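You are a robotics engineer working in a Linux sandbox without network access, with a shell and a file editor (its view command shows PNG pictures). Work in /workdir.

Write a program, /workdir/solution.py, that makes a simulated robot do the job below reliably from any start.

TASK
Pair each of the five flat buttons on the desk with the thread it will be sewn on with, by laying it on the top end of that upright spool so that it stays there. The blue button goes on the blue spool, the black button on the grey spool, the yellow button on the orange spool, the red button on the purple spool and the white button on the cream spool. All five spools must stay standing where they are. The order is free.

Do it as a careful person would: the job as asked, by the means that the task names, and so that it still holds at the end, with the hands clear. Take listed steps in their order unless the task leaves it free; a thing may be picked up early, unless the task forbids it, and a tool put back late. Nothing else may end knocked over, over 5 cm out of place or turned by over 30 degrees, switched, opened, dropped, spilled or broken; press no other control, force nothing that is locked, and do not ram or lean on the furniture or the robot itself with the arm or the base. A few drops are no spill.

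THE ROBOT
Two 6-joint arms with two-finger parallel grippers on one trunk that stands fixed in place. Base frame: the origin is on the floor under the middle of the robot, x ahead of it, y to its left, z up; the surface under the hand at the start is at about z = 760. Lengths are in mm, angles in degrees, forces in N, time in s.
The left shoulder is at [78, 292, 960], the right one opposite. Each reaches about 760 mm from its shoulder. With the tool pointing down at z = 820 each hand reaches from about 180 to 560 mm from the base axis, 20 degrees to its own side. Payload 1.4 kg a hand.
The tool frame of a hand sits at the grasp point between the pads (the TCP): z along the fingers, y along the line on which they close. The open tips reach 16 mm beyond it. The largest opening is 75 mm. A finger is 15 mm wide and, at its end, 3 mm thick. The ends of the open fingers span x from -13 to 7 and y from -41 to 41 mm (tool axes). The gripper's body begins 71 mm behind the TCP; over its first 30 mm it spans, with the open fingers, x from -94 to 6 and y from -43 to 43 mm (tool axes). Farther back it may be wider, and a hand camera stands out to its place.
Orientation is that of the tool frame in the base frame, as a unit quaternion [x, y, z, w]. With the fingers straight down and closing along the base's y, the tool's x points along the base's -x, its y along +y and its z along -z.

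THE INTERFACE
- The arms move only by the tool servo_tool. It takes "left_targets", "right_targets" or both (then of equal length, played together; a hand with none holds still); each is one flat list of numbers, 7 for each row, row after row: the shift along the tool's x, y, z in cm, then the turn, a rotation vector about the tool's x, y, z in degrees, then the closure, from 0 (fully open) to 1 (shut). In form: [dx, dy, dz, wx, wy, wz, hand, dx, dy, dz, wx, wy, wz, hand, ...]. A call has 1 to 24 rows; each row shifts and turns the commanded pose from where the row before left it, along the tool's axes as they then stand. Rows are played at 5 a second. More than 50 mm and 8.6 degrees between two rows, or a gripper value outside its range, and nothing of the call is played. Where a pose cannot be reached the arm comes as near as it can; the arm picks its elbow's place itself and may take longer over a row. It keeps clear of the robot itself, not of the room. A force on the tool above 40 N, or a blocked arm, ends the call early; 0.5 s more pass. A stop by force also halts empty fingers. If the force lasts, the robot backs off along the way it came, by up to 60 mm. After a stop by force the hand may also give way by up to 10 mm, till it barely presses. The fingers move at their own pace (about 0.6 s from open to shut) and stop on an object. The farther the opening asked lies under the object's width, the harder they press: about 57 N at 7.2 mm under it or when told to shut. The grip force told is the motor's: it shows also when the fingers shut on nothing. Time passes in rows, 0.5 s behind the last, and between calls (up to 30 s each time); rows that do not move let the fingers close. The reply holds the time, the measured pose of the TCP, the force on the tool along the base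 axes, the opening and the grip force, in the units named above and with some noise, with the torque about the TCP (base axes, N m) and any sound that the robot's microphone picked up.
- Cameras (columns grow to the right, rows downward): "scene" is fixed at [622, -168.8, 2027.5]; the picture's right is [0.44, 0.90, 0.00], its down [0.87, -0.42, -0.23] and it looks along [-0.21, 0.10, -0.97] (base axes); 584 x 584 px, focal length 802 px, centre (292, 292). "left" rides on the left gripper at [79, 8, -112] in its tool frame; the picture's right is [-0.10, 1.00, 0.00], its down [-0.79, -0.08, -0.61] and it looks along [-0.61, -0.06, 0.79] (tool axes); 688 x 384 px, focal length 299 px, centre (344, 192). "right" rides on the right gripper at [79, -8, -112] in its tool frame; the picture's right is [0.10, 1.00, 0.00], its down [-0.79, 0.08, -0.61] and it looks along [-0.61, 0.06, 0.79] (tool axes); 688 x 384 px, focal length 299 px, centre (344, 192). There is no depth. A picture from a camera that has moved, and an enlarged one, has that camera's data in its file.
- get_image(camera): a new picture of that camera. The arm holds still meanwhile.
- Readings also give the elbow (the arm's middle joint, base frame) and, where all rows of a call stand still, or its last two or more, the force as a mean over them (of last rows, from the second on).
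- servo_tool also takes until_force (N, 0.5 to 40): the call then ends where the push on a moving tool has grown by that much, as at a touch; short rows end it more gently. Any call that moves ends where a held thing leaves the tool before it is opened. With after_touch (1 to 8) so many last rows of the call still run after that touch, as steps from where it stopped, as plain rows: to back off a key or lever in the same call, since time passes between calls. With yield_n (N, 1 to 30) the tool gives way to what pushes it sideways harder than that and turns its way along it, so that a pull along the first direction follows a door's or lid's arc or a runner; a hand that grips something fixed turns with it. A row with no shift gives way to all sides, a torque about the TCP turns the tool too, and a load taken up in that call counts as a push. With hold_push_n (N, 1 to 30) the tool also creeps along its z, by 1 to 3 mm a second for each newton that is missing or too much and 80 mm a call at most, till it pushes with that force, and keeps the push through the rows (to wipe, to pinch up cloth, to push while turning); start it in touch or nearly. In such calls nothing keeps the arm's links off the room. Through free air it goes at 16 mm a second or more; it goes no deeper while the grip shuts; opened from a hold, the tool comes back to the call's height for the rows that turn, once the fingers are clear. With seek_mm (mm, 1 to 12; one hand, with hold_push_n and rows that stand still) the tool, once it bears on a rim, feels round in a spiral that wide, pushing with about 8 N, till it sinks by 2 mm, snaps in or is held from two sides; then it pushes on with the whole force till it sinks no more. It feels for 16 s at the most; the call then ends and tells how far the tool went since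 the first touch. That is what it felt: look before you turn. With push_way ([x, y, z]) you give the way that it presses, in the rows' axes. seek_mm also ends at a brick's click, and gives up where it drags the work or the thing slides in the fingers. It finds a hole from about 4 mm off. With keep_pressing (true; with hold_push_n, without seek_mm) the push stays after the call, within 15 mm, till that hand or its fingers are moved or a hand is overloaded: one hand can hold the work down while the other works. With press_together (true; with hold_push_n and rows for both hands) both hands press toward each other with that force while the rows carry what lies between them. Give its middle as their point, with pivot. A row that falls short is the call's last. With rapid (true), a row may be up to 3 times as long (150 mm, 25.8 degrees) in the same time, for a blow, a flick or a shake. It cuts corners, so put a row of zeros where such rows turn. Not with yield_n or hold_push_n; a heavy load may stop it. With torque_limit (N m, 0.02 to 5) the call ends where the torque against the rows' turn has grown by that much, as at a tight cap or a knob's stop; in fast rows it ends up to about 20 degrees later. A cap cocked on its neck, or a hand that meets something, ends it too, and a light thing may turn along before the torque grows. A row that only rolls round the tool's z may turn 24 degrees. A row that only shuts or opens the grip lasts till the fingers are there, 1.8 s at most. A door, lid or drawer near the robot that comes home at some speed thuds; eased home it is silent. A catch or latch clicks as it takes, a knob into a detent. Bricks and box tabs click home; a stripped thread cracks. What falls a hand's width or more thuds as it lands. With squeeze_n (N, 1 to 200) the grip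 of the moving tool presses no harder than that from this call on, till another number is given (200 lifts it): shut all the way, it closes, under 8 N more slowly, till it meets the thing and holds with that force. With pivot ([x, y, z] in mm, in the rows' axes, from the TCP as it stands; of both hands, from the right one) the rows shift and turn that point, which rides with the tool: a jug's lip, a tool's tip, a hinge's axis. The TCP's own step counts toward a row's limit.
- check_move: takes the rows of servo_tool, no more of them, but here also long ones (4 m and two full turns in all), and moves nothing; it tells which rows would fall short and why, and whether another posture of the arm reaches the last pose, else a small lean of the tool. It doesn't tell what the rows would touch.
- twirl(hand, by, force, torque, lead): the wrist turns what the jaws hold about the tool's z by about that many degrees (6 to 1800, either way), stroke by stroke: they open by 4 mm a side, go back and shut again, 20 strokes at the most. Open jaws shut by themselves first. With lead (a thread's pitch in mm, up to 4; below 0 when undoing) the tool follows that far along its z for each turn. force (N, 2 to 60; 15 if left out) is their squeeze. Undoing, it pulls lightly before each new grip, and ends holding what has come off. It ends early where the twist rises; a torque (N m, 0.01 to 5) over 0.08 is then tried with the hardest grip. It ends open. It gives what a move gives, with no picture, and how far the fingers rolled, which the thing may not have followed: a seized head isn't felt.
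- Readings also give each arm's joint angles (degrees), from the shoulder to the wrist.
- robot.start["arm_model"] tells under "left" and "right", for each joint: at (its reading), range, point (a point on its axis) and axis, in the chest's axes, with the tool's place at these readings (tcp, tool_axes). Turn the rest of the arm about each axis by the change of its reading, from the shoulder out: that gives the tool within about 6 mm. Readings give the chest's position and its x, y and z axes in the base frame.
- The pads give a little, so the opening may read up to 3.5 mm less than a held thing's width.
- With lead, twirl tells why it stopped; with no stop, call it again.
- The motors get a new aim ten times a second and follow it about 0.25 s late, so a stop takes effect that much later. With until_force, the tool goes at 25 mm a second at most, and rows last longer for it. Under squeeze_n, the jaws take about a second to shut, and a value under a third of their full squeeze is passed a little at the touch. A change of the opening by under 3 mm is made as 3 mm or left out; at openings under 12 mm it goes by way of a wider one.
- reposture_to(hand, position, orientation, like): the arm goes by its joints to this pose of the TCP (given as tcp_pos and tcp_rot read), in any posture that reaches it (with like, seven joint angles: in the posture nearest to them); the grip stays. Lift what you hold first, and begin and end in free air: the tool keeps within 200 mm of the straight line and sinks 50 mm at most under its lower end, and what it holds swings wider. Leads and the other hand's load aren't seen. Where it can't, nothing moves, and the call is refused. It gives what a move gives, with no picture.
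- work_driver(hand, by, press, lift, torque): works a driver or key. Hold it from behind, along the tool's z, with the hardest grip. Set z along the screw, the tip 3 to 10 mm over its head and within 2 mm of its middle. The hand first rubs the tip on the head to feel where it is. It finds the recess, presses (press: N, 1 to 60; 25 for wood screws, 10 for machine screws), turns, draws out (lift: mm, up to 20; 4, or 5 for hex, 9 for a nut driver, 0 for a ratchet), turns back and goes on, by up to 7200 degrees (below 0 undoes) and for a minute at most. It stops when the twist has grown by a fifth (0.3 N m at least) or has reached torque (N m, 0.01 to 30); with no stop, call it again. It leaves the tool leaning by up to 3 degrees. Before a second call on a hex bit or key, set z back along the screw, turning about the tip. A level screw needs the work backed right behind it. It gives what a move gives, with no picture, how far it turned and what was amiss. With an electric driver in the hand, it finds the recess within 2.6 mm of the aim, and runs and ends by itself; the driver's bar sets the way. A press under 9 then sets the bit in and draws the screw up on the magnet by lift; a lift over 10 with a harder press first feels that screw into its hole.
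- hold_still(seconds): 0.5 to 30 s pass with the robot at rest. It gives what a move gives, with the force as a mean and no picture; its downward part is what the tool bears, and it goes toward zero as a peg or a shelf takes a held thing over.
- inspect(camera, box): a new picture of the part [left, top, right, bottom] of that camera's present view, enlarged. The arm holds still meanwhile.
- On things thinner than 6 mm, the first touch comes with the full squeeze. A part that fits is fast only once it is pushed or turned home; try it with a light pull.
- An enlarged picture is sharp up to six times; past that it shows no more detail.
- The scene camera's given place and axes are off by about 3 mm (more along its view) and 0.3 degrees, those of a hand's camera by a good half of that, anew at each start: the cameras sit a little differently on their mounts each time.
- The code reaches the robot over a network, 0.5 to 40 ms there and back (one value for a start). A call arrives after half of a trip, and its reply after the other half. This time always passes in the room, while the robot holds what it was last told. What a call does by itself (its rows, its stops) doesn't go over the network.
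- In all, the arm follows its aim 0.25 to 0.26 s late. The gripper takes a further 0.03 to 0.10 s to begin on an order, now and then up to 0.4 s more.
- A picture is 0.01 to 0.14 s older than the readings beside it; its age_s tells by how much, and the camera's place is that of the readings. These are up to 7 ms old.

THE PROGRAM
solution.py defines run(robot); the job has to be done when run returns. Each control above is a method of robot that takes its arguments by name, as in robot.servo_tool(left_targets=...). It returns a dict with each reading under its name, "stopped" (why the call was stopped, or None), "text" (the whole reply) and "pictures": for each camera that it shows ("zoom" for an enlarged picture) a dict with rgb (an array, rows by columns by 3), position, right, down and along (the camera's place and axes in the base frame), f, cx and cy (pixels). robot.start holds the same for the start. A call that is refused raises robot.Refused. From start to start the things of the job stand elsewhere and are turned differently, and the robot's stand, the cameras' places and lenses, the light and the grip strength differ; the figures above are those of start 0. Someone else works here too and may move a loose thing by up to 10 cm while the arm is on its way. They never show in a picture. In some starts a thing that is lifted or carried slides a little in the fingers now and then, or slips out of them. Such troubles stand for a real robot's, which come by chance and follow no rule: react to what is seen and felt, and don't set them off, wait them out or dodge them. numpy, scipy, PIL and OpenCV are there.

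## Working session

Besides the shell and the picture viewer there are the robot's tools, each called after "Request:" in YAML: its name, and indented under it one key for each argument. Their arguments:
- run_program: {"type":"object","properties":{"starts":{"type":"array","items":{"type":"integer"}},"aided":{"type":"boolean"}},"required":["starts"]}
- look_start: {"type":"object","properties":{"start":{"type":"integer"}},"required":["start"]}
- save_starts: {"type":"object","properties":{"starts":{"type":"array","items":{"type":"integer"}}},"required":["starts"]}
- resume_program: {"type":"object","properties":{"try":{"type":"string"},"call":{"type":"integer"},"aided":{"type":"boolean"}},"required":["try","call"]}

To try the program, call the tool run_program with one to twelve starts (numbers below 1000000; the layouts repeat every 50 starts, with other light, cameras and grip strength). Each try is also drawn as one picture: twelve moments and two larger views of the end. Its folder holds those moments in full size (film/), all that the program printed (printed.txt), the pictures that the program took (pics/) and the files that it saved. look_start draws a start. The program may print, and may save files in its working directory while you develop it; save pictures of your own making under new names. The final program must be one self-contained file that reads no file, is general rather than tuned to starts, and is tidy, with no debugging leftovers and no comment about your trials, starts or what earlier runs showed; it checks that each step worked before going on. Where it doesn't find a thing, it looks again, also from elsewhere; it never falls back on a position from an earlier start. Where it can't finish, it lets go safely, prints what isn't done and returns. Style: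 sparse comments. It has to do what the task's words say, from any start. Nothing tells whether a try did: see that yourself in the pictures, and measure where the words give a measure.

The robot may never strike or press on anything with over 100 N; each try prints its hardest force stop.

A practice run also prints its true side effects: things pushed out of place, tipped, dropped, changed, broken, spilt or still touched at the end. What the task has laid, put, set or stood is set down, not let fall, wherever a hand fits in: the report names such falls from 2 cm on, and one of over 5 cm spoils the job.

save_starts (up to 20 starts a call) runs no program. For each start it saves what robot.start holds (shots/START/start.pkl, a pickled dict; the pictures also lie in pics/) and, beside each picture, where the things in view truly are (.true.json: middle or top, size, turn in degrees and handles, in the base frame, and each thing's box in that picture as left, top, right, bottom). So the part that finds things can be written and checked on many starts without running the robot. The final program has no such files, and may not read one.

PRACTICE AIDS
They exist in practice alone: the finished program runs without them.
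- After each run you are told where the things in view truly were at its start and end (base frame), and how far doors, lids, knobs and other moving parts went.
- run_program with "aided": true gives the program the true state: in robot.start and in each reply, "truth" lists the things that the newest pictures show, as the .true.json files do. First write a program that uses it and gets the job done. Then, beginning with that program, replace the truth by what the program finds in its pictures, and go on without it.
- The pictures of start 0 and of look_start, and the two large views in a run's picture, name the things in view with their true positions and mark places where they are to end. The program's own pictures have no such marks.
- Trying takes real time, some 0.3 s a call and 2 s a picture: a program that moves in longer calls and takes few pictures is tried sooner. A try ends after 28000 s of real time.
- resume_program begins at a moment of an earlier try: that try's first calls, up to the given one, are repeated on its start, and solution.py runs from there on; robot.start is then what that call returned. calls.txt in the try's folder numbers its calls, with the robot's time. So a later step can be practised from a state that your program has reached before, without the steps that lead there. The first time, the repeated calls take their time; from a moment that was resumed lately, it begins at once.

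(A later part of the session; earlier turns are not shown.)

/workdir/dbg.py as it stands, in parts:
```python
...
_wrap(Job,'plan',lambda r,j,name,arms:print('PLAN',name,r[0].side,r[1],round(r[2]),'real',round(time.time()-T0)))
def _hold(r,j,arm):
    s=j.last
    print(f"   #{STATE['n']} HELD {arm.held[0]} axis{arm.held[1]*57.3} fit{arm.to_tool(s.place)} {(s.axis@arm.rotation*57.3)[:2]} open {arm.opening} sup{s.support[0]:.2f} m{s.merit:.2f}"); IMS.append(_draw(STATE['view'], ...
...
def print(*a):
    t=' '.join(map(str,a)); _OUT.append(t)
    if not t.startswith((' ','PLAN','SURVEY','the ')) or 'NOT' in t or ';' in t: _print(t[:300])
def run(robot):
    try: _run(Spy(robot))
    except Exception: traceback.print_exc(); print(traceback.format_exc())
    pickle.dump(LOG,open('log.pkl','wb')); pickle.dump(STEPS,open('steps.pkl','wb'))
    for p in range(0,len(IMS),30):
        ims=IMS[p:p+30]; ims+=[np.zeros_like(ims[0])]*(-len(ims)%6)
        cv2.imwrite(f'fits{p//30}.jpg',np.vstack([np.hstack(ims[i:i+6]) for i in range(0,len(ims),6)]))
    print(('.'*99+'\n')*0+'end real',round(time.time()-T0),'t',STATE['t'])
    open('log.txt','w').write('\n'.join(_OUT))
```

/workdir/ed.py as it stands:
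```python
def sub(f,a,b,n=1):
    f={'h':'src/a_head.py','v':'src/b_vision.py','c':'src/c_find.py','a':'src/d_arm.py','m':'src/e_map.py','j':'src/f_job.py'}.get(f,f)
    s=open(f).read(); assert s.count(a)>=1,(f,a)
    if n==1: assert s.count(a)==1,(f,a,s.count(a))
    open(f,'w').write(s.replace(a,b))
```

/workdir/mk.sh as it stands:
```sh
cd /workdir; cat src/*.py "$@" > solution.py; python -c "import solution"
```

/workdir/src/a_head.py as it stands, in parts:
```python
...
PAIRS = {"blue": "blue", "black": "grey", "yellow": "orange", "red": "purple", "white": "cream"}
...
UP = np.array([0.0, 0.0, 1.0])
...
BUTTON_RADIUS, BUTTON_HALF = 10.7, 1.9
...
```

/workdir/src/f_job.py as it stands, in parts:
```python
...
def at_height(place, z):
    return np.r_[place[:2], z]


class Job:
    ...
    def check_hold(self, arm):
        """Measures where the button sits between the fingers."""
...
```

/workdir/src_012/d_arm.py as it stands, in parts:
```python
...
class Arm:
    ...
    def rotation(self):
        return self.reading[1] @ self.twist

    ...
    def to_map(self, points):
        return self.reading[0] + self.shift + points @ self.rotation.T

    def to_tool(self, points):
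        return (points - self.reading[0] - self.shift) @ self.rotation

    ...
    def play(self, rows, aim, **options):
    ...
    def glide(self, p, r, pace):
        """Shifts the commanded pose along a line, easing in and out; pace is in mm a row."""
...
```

```bash
cd /workdir && python - <<'E'
from ed import sub
sub('a','''    def glide(self, p, r, pace):
        """Shifts the commanded pose along a line, easing in and out; pace is in mm a row."""
''','''    def glide(self, p, r, pace):
        """Shifts the commanded pose along a line, easing in and out, and lets the arm settle; pace is in mm a row."""
''')
sub('a','''        if count > 24:
''','''        rest = [[0] * 6] * (2 if pace < 30 else 4)
        if count + len(rest) > 24:
''')
sub('a','''        self.play(rows, (p, r))
''','''        self.play(rows + rest, (p, r))
''')
sub('a','''        self.opening = reply[f"{self.side}_opening"]
''','''        self.opening, self.upthrust = reply[f"{self.side}_opening"], reply[f"{self.side}_force"][2]
''')
sub('a','''            if depth and before - self.reading[0][2] < 1 and (self.to_map(point) - place)[2] < 0.6 * depth - 0.5:
                break
''','''            stalled = before - self.reading[0][2] < 1 and (self.to_map(point) - place)[2] < 0.6 * depth - 0.5
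            if depth >= 5 and stalled and self.upthrust > 3.5:
                break
''')
sub('a','self.to_map(point)[2] - 0.7]','self.to_map(point)[2] - 1.2]')
sub('h','''TRAVEL_HEIGHT =''','''GRIP_HEIGHT = 1.1  # of a button's middle over fingertips that rest on the desk
TRAVEL_HEIGHT =''')
sub('j','''4), 0, BUTTON_HALF]''','''4), 0, GRIP_HEIGHT]''')
sub('j','''        arm.held = arm.to_tool(at_height(place, arm.to_map(grip)[2])), arm.rotation.T @ UP
        arm.grip = key, place, tilt
        self.check_hold(arm)
''','''        arm.held = arm.to_tool(at_height(place, arm.to_map(grip)[2])) * [1, 0, 1], arm.rotation.T @ UP
        arm.grip = key, place, tilt
        self.check_hold(arm, lifted=False)
''')
sub('j','def check_hold(self, arm):','def check_hold(self, arm, lifted=True):')
sub('j','''            # The picture tells the direction well and the range poorly: keep the range unless the button has slid.
''','''            # The picture tells the direction well and the range poorly: keep the height unless the button has slid.
''')
sub('j','slid = 1.5 * max(','slid = lifted * 1.5 * max(')
sub('j','''raised=True), 20)
''','''raised=True), 20)
        for name in filter(self.desk.paired, PAIRS):
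            seen.pop(("spool", PAIRS[name]), None)
''')
E
sh mk.sh dbg.py
```

```text
(no output)
```

Request:
run_program:
  starts: [18,21,22,24,25,26,28,77,54,56,66,79]
  aided: true

```text
start 18: the program ran to its end; ended at 38 s after 31 calls; force stops 0; side effects: button is still touched; picture: runs/014_start18/film.png
truly, at the start (base frame, mm): button middle [282.0, -302.0, 762.0], turned -43.0 degrees; thread spool middle [467.0, -254.0, 789.0], turned 45.0 degrees; button middle [337.0, -192.0, 762.0], turned -23.0 degrees; thread spool middle [444.0, -149.0, 789.0], turned -63.0 degrees; button middle [389.0, -107.0, 762.0], turned -49.0 degrees; thread spool middle [510.0, -73.0, 789.0], turned 104.0 degrees; button middle [319.0, 85.0, 762.0], turned -139.0 degrees; thread spool middle [454.0, 103.0, 789.0], turned -26.0 degrees; button middle [414.0, 192.0, 762.0], turned 45.0 degrees; thread spool middle [474.0, 202.0, 789.0], turned 49.0 degrees; sewing thread middle [585.0, -318.0, 760.0]; pair of shorts middle [667.0, -96.0, 766.0], its own corners [[589.0, 37.0, 761.0], [575.0, 41.0, 761.0], [605.0, -321.0, 762.0], [555.0, -198.0, 762.0]], 56% lying open; wrist strap middle [576.0, -480.0, 762.0]
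truly, at the end (base frame, mm): button middle [282.0, -303.0, 762.0], turned -43.0 degrees; thread spool middle [467.0, -254.0, 789.0], turned 45.0 degrees; button middle [337.0, -192.0, 762.0], turned -23.0 degrees; thread spool middle [444.0, -149.0, 789.0], turned -63.0 degrees; button middle [389.0, -107.0, 762.0], turned -49.0 degrees; thread spool middle [510.0, -73.0, 789.0], turned 104.0 degrees; button middle [319.0, 85.0, 762.0], turned -139.0 degrees; thread spool middle [454.0, 103.0, 789.0], turned -26.0 degrees; button middle [414.0, 192.0, 762.0], turned 45.0 degrees; thread spool middle [474.0, 202.0, 789.0], turned 49.0 degrees; sewing thread middle [585.0, -318.0, 760.0]; wrist strap middle [576.0, -480.0, 762.0]; charging cable plug middle [625.0, -498.0, 763.0], turned -54.0 degrees; pair of shorts middle [667.0, -96.0, 766.0], its own corners [[589.0, 37.0, 761.0], [575.0, 41.0, 761.0], [605.0, -321.0, 762.0], [555.0, -198.0, 762.0]], 56% lying open
Traceback (most recent call last):
  File "solution.py", line 1212, in run
    try: _run(Spy(robot))
         ~~~~^^^^^^^^^^^^
  File "solution.py", line 1118, in run
    job.pair(name, again=tries[name] > 1)
    ~~~~~~~~^^^^^^^^^^^^^^^^^^^^^^^^^^^^^
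  File "solution.py", line 1086, in pair
    self.lay(self.pick(name), name)
             ~~~~~~~~~^^^^^^
  File "solution.py", line 981, in pick
    self.check_hold(arm, lifted=False)
    ~~~~~~~~~~~~~~~^^^^^^^^^^^^^^^^^^^
  File "solution.py", line 1146, in g
    if after: after(r,*a,**k)
              ~~~~~^^^^^^^^^^
TypeError: _hold() got an unexpected keyword argument 'lifted'
Traceback (most recent call last):
  File "solution.py", line 1212, in run
    try: _run(Spy(robot))
         ~~~~^^^^^^^^^^^^
  File "solution.py", line 1118, in run
    job.pair(name, again=tries[name] > 1)
    ~~~~~~~~^^^^^^^^^^^^^^^^^^^^^^^^^^^^^
  File "solution.py", line 1086, in pair
    self
end real 56 t 37.8

start 21: the program ran to its end; ended at 40 s after 31 calls; force stops 0; side effects: button is still touched; picture: runs/014_start21/film.png
truly, at the start (base frame, mm): button middle [420.0, -283.0, 762.0], turned -50.0 degrees; thread spool middle [499.0, -284.0, 789.0], turned 78.0 degrees; button middle [317.0, -186.0, 762.0], turned -8.0 degrees; thread spool middle [483.0, -212.0, 789.0], turned 4.0 degrees; button middle [432.0, -129.0, 762.0], turned 153.0 degrees; thread spool middle [564.0, -109.0, 789.0], turned -161.0 degrees; button middle [451.0, 119.0, 762.0], turned -143.0 degrees; thread spool middle [521.0, 87.0, 789.0], turned 78.0 degrees; button middle [421.0, 223.0, 762.0], turned 158.0 degrees; thread spool middle [518.0, 228.0, 789.0], turned 148.0 degrees
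truly, at the end (base frame, mm): button middle [420.0, -282.0, 762.0], turned -50.0 degrees; thread spool middle [499.0, -284.0, 789.0], turned 78.0 degrees; button middle [317.0, -186.0, 762.0], turned -8.0 degrees; thread spool middle [483.0, -212.0, 789.0], turned 4.0 degrees; button middle [432.0, -129.0, 762.0], turned 153.0 degrees; thread spool middle [564.0, -109.0, 789.0], turned -161.0 degrees; button middle [451.0, 119.0, 762.0], turned -143.0 degrees; thread spool middle [521.0, 87.0, 789.0], turned 78.0 degrees; button middle [421.0, 223.0, 762.0], turned 158.0 degrees; thread spool middle [518.0, 228.0, 789.0], turned 148.0 degrees; sewing thread middle [635.0, -318.0, 760.0]; wrist strap middle [626.0, -480.0, 762.0]; charging cable plug middle [675.0, -498.0, 763.0], turned -54.0 degrees; pair of shorts middle [717.0, -96.0, 766.0], its own corners [[639.0, 37.0, 761.0], [625.0, 41.0, 761.0], [655.0, -321.0, 762.0], [605.0, -198.0, 762.0]], 56% lying open; power bank middle [711.0, -565.0, 772.0], turned -101.0 degrees
Traceback (most recent call last):
  File "solution.py", line 1212, in run
    try: _run(Spy(robot))
         ~~~~^^^^^^^^^^^^
  File "solution.py", line 1118, in run
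    job.pair(name, again=tries[name] > 1)
    ~~~~~~~~^^^^^^^^^^^^^^^^^^^^^^^^^^^^^
  File "solution.py", line 1086, in pair
    self.lay(self.pick(name), name)
             ~~~~~~~~~^^^^^^
  File "solution.py", line 981, in pick
    self.check_hold(arm, lifted=False)
    ~~~~~~~~~~~~~~~^^^^^^^^^^^^^^^^^^^
  File "solution.py", line 1146, in g
    if after: after(r,*a,**k)
              ~~~~~^^^^^^^^^^
TypeError: _hold() got an unexpected keyword argument 'lifted'
Traceback (most recent call last):
  File "solution.py", line 1212, in run
    try: _run(Spy(robot))
         ~~~~^^^^^^^^^^^^
  File "solution.py", line 1118, in run
    job.pair(name, again=tries[name] > 1)
    ~~~~~~~~^^^^^^^^^^^^^^^^^^^^^^^^^^^^^
  File "solution.py", line 1086, in pair
    self
end real 73 t 40.3

start 22: the program ran to its end; ended at 36 s after 28 calls; force stops 0; side effects: button is still touched; picture: runs/014_start22/film.png
truly, at the start (base frame, mm): button middle [275.0, -224.0, 762.0], turned -36.0 degrees; thread spool middle [386.0, -241.0, 789.0], turned 136.0 degrees; button middle [330.0, -127.0, 762.0], turned 155.0 degrees; thread spool middle [404.0, -162.0, 789.0], turned -134.0 degrees; button middle [297.0, -47.0, 762.0], turned 8.0 degrees; thread spool middle [468.0, -3.0, 789.0], turned 137.0 degrees; button middle [326.0, 149.0, 762.0], turned -100.0 degrees; thread spool middle [451.0, 191.0, 789.0], turned -120.0 degrees; button middle [308.0, 249.0, 762.0], turned -21.0 degrees; thread spool middle [415.0, 286.0, 789.0], turned -172.0 degrees; sewing thread middle [585.0, -268.0, 760.0]; pair of shorts middle [667.0, -46.0, 766.0], its own corners [[589.0, 87.0, 761.0], [575.0, 91.0, 761.0], [605.0, -271.0, 762.0], [555.0, -148.0,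 762.0]], 56% lying open
truly, at the end (base frame, mm): button middle [276.0, -224.0, 762.0], turned -36.0 degrees; thread spool middle [386.0, -241.0, 789.0], turned 136.0 degrees; button middle [330.0, -127.0, 762.0], turned 155.0 degrees; thread spool middle [404.0, -162.0, 789.0], turned -134.0 degrees; button middle [297.0, -47.0, 762.0], turned 8.0 degrees; thread spool middle [468.0, -3.0, 789.0], turned 137.0 degrees; button middle [326.0, 149.0, 762.0], turned -100.0 degrees; thread spool middle [451.0, 191.0, 789.0], turned -120.0 degrees; button middle [308.0, 249.0, 762.0], turned -21.0 degrees; thread spool middle [415.0, 286.0, 789.0], turned -172.0 degrees; sewing thread middle [585.0, -268.0, 760.0]; wrist strap middle [576.0, -430.0, 762.0]; charging cable plug middle [625.0, -448.0, 763.0], turned -54.0 degrees; pair of shorts middle [667.0, -46.0, 766.0], its own corners [[589.0, 87.0, 761.0], [575.0, 91.0, 761.0], [605.0, -271.0, 762.0], [555.0, -148.0, 762.0]], 56% lying open
Traceback (most recent call last):
  File "solution.py", line 1212, in run
    try: _run(Spy(robot))
         ~~~~^^^^^^^^^^^^
  File "solution.py", line 1118, in run
    job.pair(name, again=tries[name] > 1)
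    ~~~~~~~~^^^^^^^^^^^^^^^^^^^^^^^^^^^^^
  File "solution.py", line 1086, in pair
    self.lay(self.pick(name), name)
             ~~~~~~~~~^^^^^^
  File "solution.py", line 981, in pick
    self.check_hold(arm, lifted=False)
    ~~~~~~~~~~~~~~~^^^^^^^^^^^^^^^^^^^
  File "solution.py", line 1146, in g
    if after: after(r,*a,**k)
              ~~~~~^^^^^^^^^^
TypeError: _hold() got an unexpected keyword argument 'lifted'
Traceback (most recent call last):
  File "solution.py", line 1212, in run
    try: _run(Spy(robot))
         ~~~~^^^^^^^^^^^^
  File "solution.py", line 1118, in run
    job.pair(name, again=tries[name] > 1)
    ~~~~~~~~^^^^^^^^^^^^^^^^^^^^^^^^^^^^^
  File "solution.py", line 1086, in pair
    self
end real 58 t 36.1

start 24: the program ran to its end; ended at 38 s after 31 calls; force stops 0; side effects: button is still touched; picture: runs/014_start24/film.png
truly, at the start (base frame, mm): button middle [411.0, -352.0, 762.0], turned -107.0 degrees; thread spool middle [522.0, -265.0, 789.0], turned -25.0 degrees; button middle [376.0, -229.0, 762.0], turned -38.0 degrees; thread spool middle [491.0, -190.0, 789.0], turned -62.0 degrees; button middle [424.0, -150.0, 762.0], turned -135.0 degrees; thread spool middle [538.0, -159.0, 789.0], turned 108.0 degrees; button middle [447.0, 44.0, 762.0], turned -175.0 degrees; thread spool middle [500.0, 30.0, 789.0], turned -90.0 degrees; button middle [471.0, 193.0, 762.0], turned -83.0 degrees; thread spool middle [515.0, 76.0, 789.0], turned 173.0 degrees; sewing thread middle [635.0, -368.0, 760.0]
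truly, at the end (base frame, mm): button middle [411.0, -352.0, 762.0], turned -107.0 degrees; thread spool middle [522.0, -265.0, 789.0], turned -25.0 degrees; button middle [376.0, -229.0, 762.0], turned -38.0 degrees; thread spool middle [491.0, -190.0, 789.0], turned -62.0 degrees; button middle [424.0, -150.0, 762.0], turned -135.0 degrees; thread spool middle [538.0, -159.0, 789.0], turned 108.0 degrees; button middle [447.0, 44.0, 762.0], turned -175.0 degrees; thread spool middle [500.0, 30.0, 789.0], turned -90.0 degrees; button middle [471.0, 193.0, 762.0], turned -83.0 degrees; thread spool middle [515.0, 76.0, 789.0], turned 173.0 degrees; sewing thread middle [635.0, -368.0, 760.0]; threaded needle middle [591.0, -203.0, 760.0], turned -9.0 degrees; wrist strap middle [626.0, -530.0, 762.0]; charging cable plug middle [675.0, -548.0, 763.0], turned -54.0 degrees; pair of shorts middle [717.0, -146.0, 766.0], its own corners [[639.0, -13.0, 761.0], [625.0, -9.0, 761.0], [655.0, -371.0, 762.0], [605.0, -247.0, 762.0]], 56% lying open; power bank middle [711.0, -615.0, 772.0], turned -101.0 degrees
Traceback (most recent call last):
  File "solution.py", line 1212, in run
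    try: _run(Spy(robot))
         ~~~~^^^^^^^^^^^^
  File "solution.py", line 1118, in run
    job.pair(name, again=tries[name] > 1)
    ~~~~~~~~^^^^^^^^^^^^^^^^^^^^^^^^^^^^^
  File "solution.py", line 1086, in pair
    self.lay(self.pick(name), name)
             ~~~~~~~~~^^^^^^
  File "solution.py", line 981, in pick
    self.check_hold(arm, lifted=False)
    ~~~~~~~~~~~~~~~^^^^^^^^^^^^^^^^^^^
  File "solution.py", line 1146, in g
    if after: after(r,*a,**k)
              ~~~~~^^^^^^^^^^
TypeError: _hold() got an unexpected keyword argument 'lifted'
Traceback (most recent call last):
  File "solution.py", line 1212, in run
    try: _run(Spy(robot))
         ~~~~^^^^^^^^^^^^
  File "solution.py", line 1118, in run
    job.pair(name, again=tries[name] > 1)
    ~~~~~~~~^^^^^^^^^^^^^^^^^^^^^^^^^^^^^
  File "solution.py", line 1086, in pair
    self
end real 59 t 38.2

start 25: the program ran to its end; ended at 38 s after 30 calls; force stops 0; side effects: button is still touched; picture: runs/014_start25/film.png
truly, at the start (base frame, mm): button middle [426.0, -359.0, 762.0], turned 49.0 degrees; thread spool middle [535.0, -318.0, 789.0], turned -82.0 degrees; button middle [421.0, -243.0, 762.0], turned 106.0 degrees; thread spool middle [528.0, -225.0, 789.0], turned -98.0 degrees; button middle [369.0, -163.0, 762.0], turned -7.0 degrees; thread spool middle [530.0, -115.0, 789.0], turned -100.0 degrees; button middle [476.0, 33.0, 762.0], turned -96.0 degrees; thread spool middle [533.0, 24.0, 789.0], turned -174.0 degrees; button middle [407.0, 102.0, 762.0], turned 75.0 degrees; thread spool middle [500.0, 165.0, 789.0], turned -134.0 degrees
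truly, at the end (base frame, mm): button middle [426.0, -358.0, 762.0], turned 49.0 degrees; thread spool middle [535.0, -318.0, 789.0], turned -82.0 degrees; button middle [421.0, -243.0, 762.0], turned 106.0 degrees; thread spool middle [528.0, -225.0, 789.0], turned -98.0 degrees; button middle [369.0, -163.0, 762.0], turned -7.0 degrees; thread spool middle [530.0, -115.0, 789.0], turned -100.0 degrees; button middle [476.0, 33.0, 762.0], turned -96.0 degrees; thread spool middle [533.0, 24.0, 789.0], turned -174.0 degrees; button middle [407.0, 102.0, 762.0], turned 75.0 degrees; thread spool middle [500.0, 165.0, 789.0], turned -134.0 degrees; sewing thread middle [685.0, -368.0, 760.0]; threaded needle middle [641.0, -203.0, 760.0], turned -9.0 degrees; wrist strap middle [676.0, -530.0, 762.0]; charging cable plug middle [725.0, -548.0, 763.0], turned -54.0 degrees; pair of shorts middle [767.0, -146.0, 766.0], its own corners [[689.0, -13.0, 761.0], [675.0, -9.0, 761.0], [705.0, -371.0, 762.0], [655.0, -247.0, 762.0]], 56% lying open; power bank middle [761.0, -615.0, 772.0], turned -101.0 degrees
Traceback (most recent call last):
  File "solution.py", line 1212, in run
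    try: _run(Spy(robot))
         ~~~~^^^^^^^^^^^^
  File "solution.py", line 1118, in run
    job.pair(name, again=tries[name] > 1)
    ~~~~~~~~^^^^^^^^^^^^^^^^^^^^^^^^^^^^^
  File "solution.py", line 1086, in pair
    self.lay(self.pick(name), name)
             ~~~~~~~~~^^^^^^
  File "solution.py", line 981, in pick
    self.check_hold(arm, lifted=False)
    ~~~~~~~~~~~~~~~^^^^^^^^^^^^^^^^^^^
  File "solution.py", line 1146, in g
    if after: after(r,*a,**k)
              ~~~~~^^^^^^^^^^
TypeError: _hold() got an unexpected keyword argument 'lifted'
Traceback (most recent call last):
  File "solution.py", line 1212, in run
    try: _run(Spy(robot))
         ~~~~^^^^^^^^^^^^
  File "solution.py", line 1118, in run
    job.pair(name, again=tries[name] > 1)
    ~~~~~~~~^^^^^^^^^^^^^^^^^^^^^^^^^^^^^
  File "solution.py", line 1086, in pair
    self
end real 58 t 38.1

start 26: the program ran to its end; ended at 38 s after 31 calls; force stops 0; side effects: button is still touched; picture: runs/014_start26/film.png
truly, at the start (base frame, mm): button middle [407.0, -289.0, 762.0], turned -81.0 degrees; thread spool middle [547.0, -267.0, 789.0], turned -85.0 degrees; button middle [426.0, -198.0, 762.0], turned 97.0 degrees; thread spool middle [533.0, -138.0, 789.0], turned 110.0 degrees; button middle [439.0, -114.0, 762.0], turned 74.0 degrees; thread spool middle [581.0, -17.0, 789.0], turned -101.0 degrees; button middle [392.0, 71.0, 762.0], turned -68.0 degrees; thread spool middle [534.0, 150.0, 789.0], turned 133.0 degrees; button middle [434.0, 197.0, 762.0], turned 83.0 degrees; thread spool middle [505.0, 220.0, 789.0], turned 154.0 degrees; sewing thread middle [685.0, -318.0, 760.0]
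truly, at the end (base frame, mm): button middle [407.0, -288.0, 762.0], turned -80.0 degrees; thread spool middle [547.0, -267.0, 789.0], turned -85.0 degrees; button middle [426.0, -198.0, 762.0], turned 97.0 degrees; thread spool middle [533.0, -138.0, 789.0], turned 110.0 degrees; button middle [439.0, -114.0, 762.0], turned 74.0 degrees; thread spool middle [581.0, -17.0, 789.0], turned -101.0 degrees; button middle [392.0, 71.0, 762.0], turned -68.0 degrees; thread spool middle [534.0, 150.0, 789.0], turned 133.0 degrees; button middle [434.0, 197.0, 762.0], turned 83.0 degrees; thread spool middle [505.0, 220.0, 789.0], turned 154.0 degrees; sewing thread middle [685.0, -318.0, 760.0]; wrist strap middle [676.0, -480.0, 762.0]; charging cable plug middle [725.0, -498.0, 763.0], turned -54.0 degrees; pair of shorts middle [767.0, -96.0, 766.0], its own corners [[689.0, 37.0, 761.0], [675.0, 41.0, 761.0], [705.0, -321.0, 762.0], [655.0, -198.0, 762.0]], 56% lying open; power bank middle [761.0, -565.0, 772.0], turned -101.0 degrees
Traceback (most recent call last):
  File "solution.py", line 1212, in run
    try: _run(Spy(robot))
         ~~~~^^^^^^^^^^^^
  File "solution.py", line 1118, in run
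    job.pair(name, again=tries[name] > 1)
    ~~~~~~~~^^^^^^^^^^^^^^^^^^^^^^^^^^^^^
  File "solution.py", line 1086, in pair
    self.lay(self.pick(name), name)
             ~~~~~~~~~^^^^^^
  File "solution.py", line 981, in pick
    self.check_hold(arm, lifted=False)
    ~~~~~~~~~~~~~~~^^^^^^^^^^^^^^^^^^^
  File "solution.py", line 1146, in g
    if after: after(r,*a,**k)
              ~~~~~^^^^^^^^^^
TypeError: _hold() got an unexpected keyword argument 'lifted'
Traceback (most recent call last):
  File "solution.py", line 1212, in run
    try: _run(Spy(robot))
         ~~~~^^^^^^^^^^^^
  File "solution.py", line 1118, in run
    job.pair(name, again=tries[name] > 1)
    ~~~~~~~~^^^^^^^^^^^^^^^^^^^^^^^^^^^^^
  File "solution.py", line 1086, in pair
    self
end real 61 t 38.4

start 28: the program ran to its end; ended at 40 s after 31 calls; force stops 0; side effects: button is still touched; picture: runs/014_start28/film.png
truly, at the start (base frame, mm): button middle [340.0, -292.0, 762.0], turned 150.0 degrees; thread spool middle [487.0, -285.0, 789.0], turned -124.0 degrees; button middle [414.0, -158.0, 762.0], turned 90.0 degrees; thread spool middle [526.0, -148.0, 789.0], turned 110.0 degrees; button middle [383.0, -106.0, 762.0], turned 19.0 degrees; thread spool middle [547.0, -32.0, 789.0], turned 167.0 degrees; button middle [349.0, 136.0, 762.0], turned 23.0 degrees; thread spool middle [488.0, 87.0, 789.0], turned -168.0 degrees; button middle [432.0, 259.0, 762.0], turned 122.0 degrees; thread spool middle [561.0, 225.0, 789.0], turned 3.0 degrees; sewing thread middle [635.0, -318.0, 760.0]; pair of shorts middle [717.0, -96.0, 766.0], its own corners [[639.0, 37.0, 761.0], [625.0, 41.0, 761.0], [655.0, -321.0, 762.0], [605.0, -198.0, 762.0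]], 56% lying open; wrist strap middle [626.0, -480.0, 762.0]
truly, at the end (base frame, mm): button middle [340.0, -291.0, 762.0], turned 151.0 degrees; thread spool middle [487.0, -285.0, 789.0], turned -124.0 degrees; button middle [414.0, -158.0, 762.0], turned 90.0 degrees; thread spool middle [526.0, -148.0, 789.0], turned 110.0 degrees; button middle [383.0, -106.0, 762.0], turned 19.0 degrees; thread spool middle [547.0, -32.0, 789.0], turned 167.0 degrees; button middle [349.0, 136.0, 762.0], turned 23.0 degrees; thread spool middle [488.0, 87.0, 789.0], turned -168.0 degrees; button middle [432.0, 259.0, 762.0], turned 122.0 degrees; thread spool middle [561.0, 225.0, 789.0], turned 3.0 degrees; sewing thread middle [635.0, -318.0, 760.0]; wrist strap middle [626.0, -480.0, 762.0]; charging cable plug middle [675.0, -498.0, 763.0], turned -54.0 degrees; pair of shorts middle [717.0, -96.0, 766.0], its own corners [[639.0, 37.0, 761.0], [625.0, 41.0, 761.0], [655.0, -321.0, 762.0], [605.0, -198.0, 762.0]], 56% lying open
Traceback (most recent call last):
  File "solution.py", line 1212, in run
    try: _run(Spy(robot))
         ~~~~^^^^^^^^^^^^
  File "solution.py", line 1118, in run
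    job.pair(name, again=tries[name] > 1)
    ~~~~~~~~^^^^^^^^^^^^^^^^^^^^^^^^^^^^^
  File "solution.py", line 1086, in pair
    self.lay(self.pick(name), name)
             ~~~~~~~~~^^^^^^
  File "solution.py", line 981, in pick
    self.check_hold(arm, lifted=False)
    ~~~~~~~~~~~~~~~^^^^^^^^^^^^^^^^^^^
  File "solution.py", line 1146, in g
    if after: after(r,*a,**k)
              ~~~~~^^^^^^^^^^
TypeError: _hold() got an unexpected keyword argument 'lifted'
Traceback (most recent call last):
  File "solution.py", line 1212, in run
    try: _run(Spy(robot))
         ~~~~^^^^^^^^^^^^
  File "solution.py", line 1118, in run
    job.pair(name, again=tries[name] > 1)
    ~~~~~~~~^^^^^^^^^^^^^^^^^^^^^^^^^^^^^
  File "solution.py", line 1086, in pair
    self
end real 65 t 40.0

start 77: the program ran to its end; ended at 36 s after 31 calls; force stops 0; side effects: button is still touched; picture: runs/014_start77/film.png
truly, at the start (base frame, mm): button middle [359.0, -327.0, 762.0], turned -126.0 degrees; thread spool middle [515.0, -251.0, 789.0], turned -124.0 degrees; button middle [393.0, -193.0, 762.0], turned 77.0 degrees; thread spool middle [461.0, -166.0, 789.0], turned 144.0 degrees; button middle [432.0, -139.0, 762.0], turned -1.0 degrees; thread spool middle [514.0, -68.0, 789.0], turned 165.0 degrees; button middle [343.0, 85.0, 762.0], turned 74.0 degrees; thread spool middle [449.0, 21.0, 789.0], turned -166.0 degrees; button middle [413.0, 226.0, 762.0], turned -135.0 degrees; thread spool middle [515.0, 190.0, 789.0], turned 105.0 degrees; sewing thread middle [635.0, -318.0, 760.0]; wrist strap middle [626.0, -480.0, 762.0]
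truly, at the end (base frame, mm): button middle [359.0, -326.0, 762.0], turned -126.0 degrees; thread spool middle [515.0, -251.0, 789.0], turned -124.0 degrees; button middle [393.0, -193.0, 762.0], turned 77.0 degrees; thread spool middle [461.0, -166.0, 789.0], turned 144.0 degrees; button middle [432.0, -139.0, 762.0], turned -1.0 degrees; thread spool middle [514.0, -68.0, 789.0], turned 165.0 degrees; button middle [343.0, 85.0, 762.0], turned 74.0 degrees; thread spool middle [449.0, 21.0, 789.0], turned -166.0 degrees; button middle [413.0, 226.0, 762.0], turned -135.0 degrees; thread spool middle [515.0, 190.0, 789.0], turned 105.0 degrees; sewing thread middle [635.0, -318.0, 760.0]; threaded needle middle [590.0, -153.0, 760.0], turned -9.0 degrees; wrist strap middle [626.0, -480.0, 762.0]; charging cable plug middle [675.0, -498.0, 763.0], turned -54.0 degrees; power bank middle [711.0, -565.0, 772.0], turned -101.0 degrees; pair of shorts middle [717.0, -96.0, 766.0], its own corners [[639.0, 37.0, 761.0], [625.0, 41.0, 761.0], [655.0, -321.0, 762.0], [605.0, -198.0, 762.0]], 56% lying open
Traceback (most recent call last):
  File "solution.py", line 1212, in run
    try: _run(Spy(robot))
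         ~~~~^^^^^^^^^^^^
  File "solution.py", line 1118, in run
    job.pair(name, again=tries[name] > 1)
    ~~~~~~~~^^^^^^^^^^^^^^^^^^^^^^^^^^^^^
  File "solution.py", line 1086, in pair
    self.lay(self.pick(name), name)
             ~~~~~~~~~^^^^^^
  File "solution.py", line 981, in pick
    self.check_hold(arm, lifted=False)
    ~~~~~~~~~~~~~~~^^^^^^^^^^^^^^^^^^^
  File "solution.py", line 1146, in g
    if after: after(r,*a,**k)
              ~~~~~^^^^^^^^^^
TypeError: _hold() got an unexpected keyword argument 'lifted'
Traceback (most recent call last):
  File "solution.py", line 1212, in run
    try: _run(Spy(robot))
         ~~~~^^^^^^^^^^^^
  File "solution.py", line 1118, in run
    job.pair(name, again=tries[name] > 1)
    ~~~~~~~~^^^^^^^^^^^^^^^^^^^^^^^^^^^^^
  File "solution.py", line 1086, in pair
    self
end real 57 t 36.4

start 54: the program ran to its end; ended at 42 s after 33 calls; force stops 0; side effects: button is still touched; picture: runs/014_start54/film.png
truly, at the start (base frame, mm): button middle [444.0, -210.0, 762.0], turned 53.0 degrees; thread spool middle [479.0, -231.0, 789.0], turned 152.0 degrees; button middle [410.0, -140.0, 762.0], turned -18.0 degrees; thread spool middle [468.0, -107.0, 789.0], turned -29.0 degrees; button middle [415.0, -67.0, 762.0], turned -154.0 degrees; thread spool middle [499.0, -37.0, 789.0], turned -173.0 degrees; button middle [402.0, 118.0, 762.0], turned -76.0 degrees; thread spool middle [475.0, 148.0, 789.0], turned -128.0 degrees; button middle [433.0, 271.0, 762.0], turned 98.0 degrees; thread spool middle [466.0, 226.0, 789.0], turned -22.0 degrees; wrist strap middle [626.0, -430.0, 762.0]
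truly, at the end (base frame, mm): button middle [445.0, -209.0, 762.0], turned 53.0 degrees; thread spool middle [479.0, -231.0, 789.0], turned 152.0 degrees; button middle [410.0, -140.0, 762.0], turned -18.0 degrees; thread spool middle [468.0, -107.0, 789.0], turned -29.0 degrees; button middle [415.0, -67.0, 762.0], turned -154.0 degrees; thread spool middle [499.0, -37.0, 789.0], turned -173.0 degrees; button middle [402.0, 118.0, 762.0], turned -76.0 degrees; thread spool middle [475.0, 148.0, 789.0], turned -128.0 degrees; button middle [433.0, 271.0, 762.0], turned 98.0 degrees; thread spool middle [466.0, 226.0, 789.0], turned -22.0 degrees; threaded needle middle [590.0, -103.0, 760.0], turned -9.0 degrees; sewing thread middle [635.0, -268.0, 760.0]; wrist strap middle [626.0, -430.0, 762.0]; pair of shorts middle [717.0, -46.0, 766.0], its own corners [[639.0, 87.0, 761.0], [625.0, 91.0, 761.0], [655.0, -271.0, 762.0], [605.0, -148.0, 762.0]], 56% lying open; charging cable plug middle [675.0, -448.0, 763.0], turned -54.0 degrees; power bank middle [711.0, -515.0, 772.0], turned -101.0 degrees
Traceback (most recent call last):
  File "solution.py", line 1212, in run
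    try: _run(Spy(robot))
         ~~~~^^^^^^^^^^^^
  File "solution.py", line 1118, in run
    job.pair(name, again=tries[name] > 1)
    ~~~~~~~~^^^^^^^^^^^^^^^^^^^^^^^^^^^^^
  File "solution.py", line 1086, in pair
    self.lay(self.pick(name), name)
             ~~~~~~~~~^^^^^^
  File "solution.py", line 981, in pick
    self.check_hold(arm, lifted=False)
    ~~~~~~~~~~~~~~~^^^^^^^^^^^^^^^^^^^
  File "solution.py", line 1146, in g
    if after: after(r,*a,**k)
              ~~~~~^^^^^^^^^^
TypeError: _hold() got an unexpected keyword argument 'lifted'
Traceback (most recent call last):
  File "solution.py", line 1212, in run
    try: _run(Spy(robot))
         ~~~~^^^^^^^^^^^^
  File "solution.py", line 1118, in run
    job.pair(name, again=tries[name] > 1)
    ~~~~~~~~^^^^^^^^^^^^^^^^^^^^^^^^^^^^^
  File "solution.py", line 1086, in pair
    self
end real 70 t 41.8

start 56: the program ran to its end; ended at 39 s after 31 calls; force stops 0; side effects: button is still touched; picture: runs/014_start56/film.png
truly, at the start (base frame, mm): button middle [350.0, -347.0, 762.0], turned -83.0 degrees; thread spool middle [465.0, -276.0, 789.0], turned 3.0 degrees; button middle [449.0, -202.0, 762.0], turned -173.0 degrees; thread spool middle [498.0, -232.0, 789.0], turned -91.0 degrees; button middle [446.0, -141.0, 762.0], turned -157.0 degrees; thread spool middle [545.0, -180.0, 789.0], turned -74.0 degrees; button middle [450.0, 100.0, 762.0], turned -88.0 degrees; thread spool middle [481.0, 76.0, 789.0], turned 76.0 degrees; button middle [432.0, 175.0, 762.0], turned 150.0 degrees; thread spool middle [488.0, 181.0, 789.0], turned 98.0 degrees; sewing thread middle [635.0, -318.0, 760.0]; wrist strap middle [626.0, -480.0, 762.0]
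truly, at the end (base frame, mm): button middle [350.0, -348.0, 762.0], turned -83.0 degrees; thread spool middle [465.0, -276.0, 789.0], turned 3.0 degrees; button middle [449.0, -202.0, 762.0], turned -173.0 degrees; thread spool middle [498.0, -232.0, 789.0], turned -91.0 degrees; button middle [446.0, -141.0, 762.0], turned -157.0 degrees; thread spool middle [545.0, -180.0, 789.0], turned -74.0 degrees; button middle [450.0, 100.0, 762.0], turned -88.0 degrees; thread spool middle [481.0, 76.0, 789.0], turned 76.0 degrees; button middle [432.0, 175.0, 762.0], turned 150.0 degrees; thread spool middle [488.0, 181.0, 789.0], turned 98.0 degrees; sewing thread middle [635.0, -318.0, 760.0]; wrist strap middle [626.0, -480.0, 762.0]; charging cable plug middle [675.0, -498.0, 763.0], turned -54.0 degrees; power bank middle [711.0, -565.0, 772.0], turned -101.0 degrees
Traceback (most recent call last):
  File "solution.py", line 1212, in run
    try: _run(Spy(robot))
         ~~~~^^^^^^^^^^^^
  File "solution.py", line 1118, in run
    job.pair(name, again=tries[name] > 1)
    ~~~~~~~~^^^^^^^^^^^^^^^^^^^^^^^^^^^^^
  File "solution.py", line 1086, in pair
    self.lay(self.pick(name), name)
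             ~~~~~~~~~^^^^^^
  File "solution.py", line 981, in pick
    self.check_hold(arm, lifted=False)
    ~~~~~~~~~~~~~~~^^^^^^^^^^^^^^^^^^^
  File "solution.py", line 1146, in g
    if after: after(r,*a,**k)
              ~~~~~^^^^^^^^^^
TypeError: _hold() got an unexpected keyword argument 'lifted'
Traceback (most recent call last):
  File "solution.py", line 1212, in run
    try: _run(Spy(robot))
         ~~~~^^^^^^^^^^^^
  File "solution.py", line 1118, in run
    job.pair(name, again=tries[name] > 1)
    ~~~~~~~~^^^^^^^^^^^^^^^^^^^^^^^^^^^^^
  File "solution.py", line 1086, in pair
    self
end real 60 t 39.1

start 66: the program ran to its end; ended at 37 s after 28 calls; force stops 0; side effects: button is still touched; picture: runs/014_start66/film.png
truly, at the start (base frame, mm): button middle [471.0, -196.0, 762.0], turned -125.0 degrees; thread spool middle [550.0, -217.0, 789.0], turned -1.0 degrees; button middle [397.0, -89.0, 762.0], turned -148.0 degrees; thread spool middle [530.0, -87.0, 789.0], turned -123.0 degrees; button middle [450.0, -50.0, 762.0], turned -90.0 degrees; thread spool middle [584.0, 50.0, 789.0], turned -132.0 degrees; button middle [455.0, 165.0, 762.0], turned 40.0 degrees; thread spool middle [517.0, 176.0, 789.0], turned 71.0 degrees; button middle [494.0, 254.0, 762.0], turned 67.0 degrees; thread spool middle [520.0, 284.0, 789.0], turned 99.0 degrees; sewing thread middle [685.0, -268.0, 760.0]; wrist strap middle [676.0, -430.0, 762.0]
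truly, at the end (base frame, mm): button middle [471.0, -196.0, 762.0], turned -125.0 degrees; thread spool middle [550.0, -217.0, 789.0], turned -1.0 degrees; button middle [397.0, -89.0, 762.0], turned -148.0 degrees; thread spool middle [530.0, -87.0, 789.0], turned -123.0 degrees; button middle [450.0, -50.0, 762.0], turned -90.0 degrees; thread spool middle [584.0, 50.0, 789.0], turned -132.0 degrees; button middle [455.0, 165.0, 762.0], turned 40.0 degrees; thread spool middle [517.0, 176.0, 789.0], turned 71.0 degrees; button middle [494.0, 254.0, 762.0], turned 67.0 degrees; thread spool middle [520.0, 284.0, 789.0], turned 99.0 degrees; sewing thread middle [685.0, -268.0, 760.0]; wrist strap middle [676.0, -430.0, 762.0]; pair of shorts middle [767.0, -46.0, 766.0], its own corners [[689.0, 87.0, 761.0], [675.0, 91.0, 761.0], [705.0, -271.0, 762.0], [655.0, -148.0, 762.0]], 56% lying open; charging cable plug middle [725.0, -448.0, 763.0], turned -54.0 degrees; power bank middle [761.0, -515.0, 772.0], turned -101.0 degrees; thread spool middle [902.0, -218.0, 772.0], turned -16.0 degrees
Traceback (most recent call last):
  File "solution.py", line 1212, in run
    try: _run(Spy(robot))
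         ~~~~^^^^^^^^^^^^
  File "solution.py", line 1118, in run
    job.pair(name, again=tries[name] > 1)
    ~~~~~~~~^^^^^^^^^^^^^^^^^^^^^^^^^^^^^
  File "solution.py", line 1086, in pair
    self.lay(self.pick(name), name)
             ~~~~~~~~~^^^^^^
  File "solution.py", line 981, in pick
    self.check_hold(arm, lifted=False)
    ~~~~~~~~~~~~~~~^^^^^^^^^^^^^^^^^^^
  File "solution.py", line 1146, in g
    if after: after(r,*a,**k)
              ~~~~~^^^^^^^^^^
TypeError: _hold() got an unexpected keyword argument 'lifted'
Traceback (most recent call last):
  File "solution.py", line 1212, in run
    try: _run(Spy(robot))
         ~~~~^^^^^^^^^^^^
  File "solution.py", line 1118, in run
    job.pair(name, again=tries[name] > 1)
    ~~~~~~~~^^^^^^^^^^^^^^^^^^^^^^^^^^^^^
  File "solution.py", line 1086, in pair
    self
end real 54 t 37.4

start 79: the program ran to its end; ended at 38 s after 31 calls; force stops 0; side effects: button is still touched; picture: runs/014_start79/film.png
truly, at the start (base frame, mm): button middle [369.0, -292.0, 762.0], turned -159.0 degrees; thread spool middle [477.0, -310.0, 789.0], turned 133.0 degrees; button middle [383.0, -206.0, 762.0], turned -72.0 degrees; thread spool middle [498.0, -185.0, 789.0], turned -32.0 degrees; button middle [352.0, -104.0, 762.0], turned -138.0 degrees; thread spool middle [545.0, -105.0, 789.0], turned 149.0 degrees; button middle [334.0, 64.0, 762.0], turned -150.0 degrees; thread spool middle [498.0, 126.0, 789.0], turned -53.0 degrees; button middle [439.0, 212.0, 762.0], turned 35.0 degrees; thread spool middle [470.0, 213.0, 789.0], turned -16.0 degrees; sewing thread middle [635.0, -318.0, 760.0]; wrist strap middle [626.0, -480.0, 762.0]; charging cable plug middle [675.0,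 -498.0, 763.0], turned -54.0 degrees; pair of shorts middle [717.0, -96.0, 766.0], its own corners [[639.0, 37.0, 761.0], [625.0, 41.0, 761.0], [655.0, -321.0, 762.0], [605.0, -198.0, 762.0]], 56% lying open
truly, at the end (base frame, mm): button middle [369.0, -292.0, 762.0], turned -159.0 degrees; thread spool middle [477.0, -310.0, 789.0], turned 133.0 degrees; button middle [383.0, -206.0, 762.0], turned -72.0 degrees; thread spool middle [498.0, -185.0, 789.0], turned -32.0 degrees; button middle [352.0, -104.0, 762.0], turned -138.0 degrees; thread spool middle [545.0, -105.0, 789.0], turned 149.0 degrees; button middle [334.0, 64.0, 762.0], turned -150.0 degrees; thread spool middle [498.0, 126.0, 789.0], turned -53.0 degrees; button middle [439.0, 212.0, 762.0], turned 35.0 degrees; thread spool middle [470.0, 213.0, 789.0], turned -16.0 degrees; sewing thread middle [635.0, -318.0, 760.0]; wrist strap middle [626.0, -480.0, 762.0]; charging cable plug middle [675.0, -498.0, 763.0], turned -54.0 degrees; pair of shorts middle [717.0, -96.0, 766.0], its own corners [[639.0, 37.0, 761.0], [625.0, 41.0, 761.0], [655.0, -321.0, 762.0], [605.0, -198.0, 762.0]], 56% lying open; power bank middle [711.0, -565.0, 772.0], turned -101.0 degrees
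Traceback (most recent call last):
  File "solution.py", line 1212, in run
    try: _run(Spy(robot))
         ~~~~^^^^^^^^^^^^
  File "solution.py", line 1118, in run
    job.pair(name, again=tries[name] > 1)
    ~~~~~~~~^^^^^^^^^^^^^^^^^^^^^^^^^^^^^
  File "solution.py", line 1086, in pair
    self.lay(self.pick(name), name)
             ~~~~~~~~~^^^^^^
  File "solution.py", line 981, in pick
    self.check_hold(arm, lifted=False)
    ~~~~~~~~~~~~~~~^^^^^^^^^^^^^^^^^^^
  File "solution.py", line 1146, in g
    if after: after(r,*a,**k)
              ~~~~~^^^^^^^^^^
TypeError: _hold() got an unexpected keyword argument 'lifted'
Traceback (most recent call last):
  File "solution.py", line 1212, in run
    try: _run(Spy(robot))
         ~~~~^^^^^^^^^^^^
  File "solution.py", line 1118, in run
    job.pair(name, again=tries[name] > 1)
    ~~~~~~~~^^^^^^^^^^^^^^^^^^^^^^^^^^^^^
  File "solution.py", line 1086, in pair
    self
end real 67 t 37.9
```

```bash
cd /workdir && python - <<'E'
from ed import sub
sub('dbg.py','def _hold(r,j,arm):','def _hold(r,j,arm,**k):')
sub('dbg.py','except Exception: traceback.print_exc(); print(traceback.format_exc())',"except Exception: print(traceback.format_exc()[-290:]); _OUT.append(traceback.format_exc())")
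E
sh mk.sh dbg.py; rm -rf runs/014_*; df -h /workdir | tail -1
```

```text
/dev/vda        252G  5.2G   76G   7% /
```

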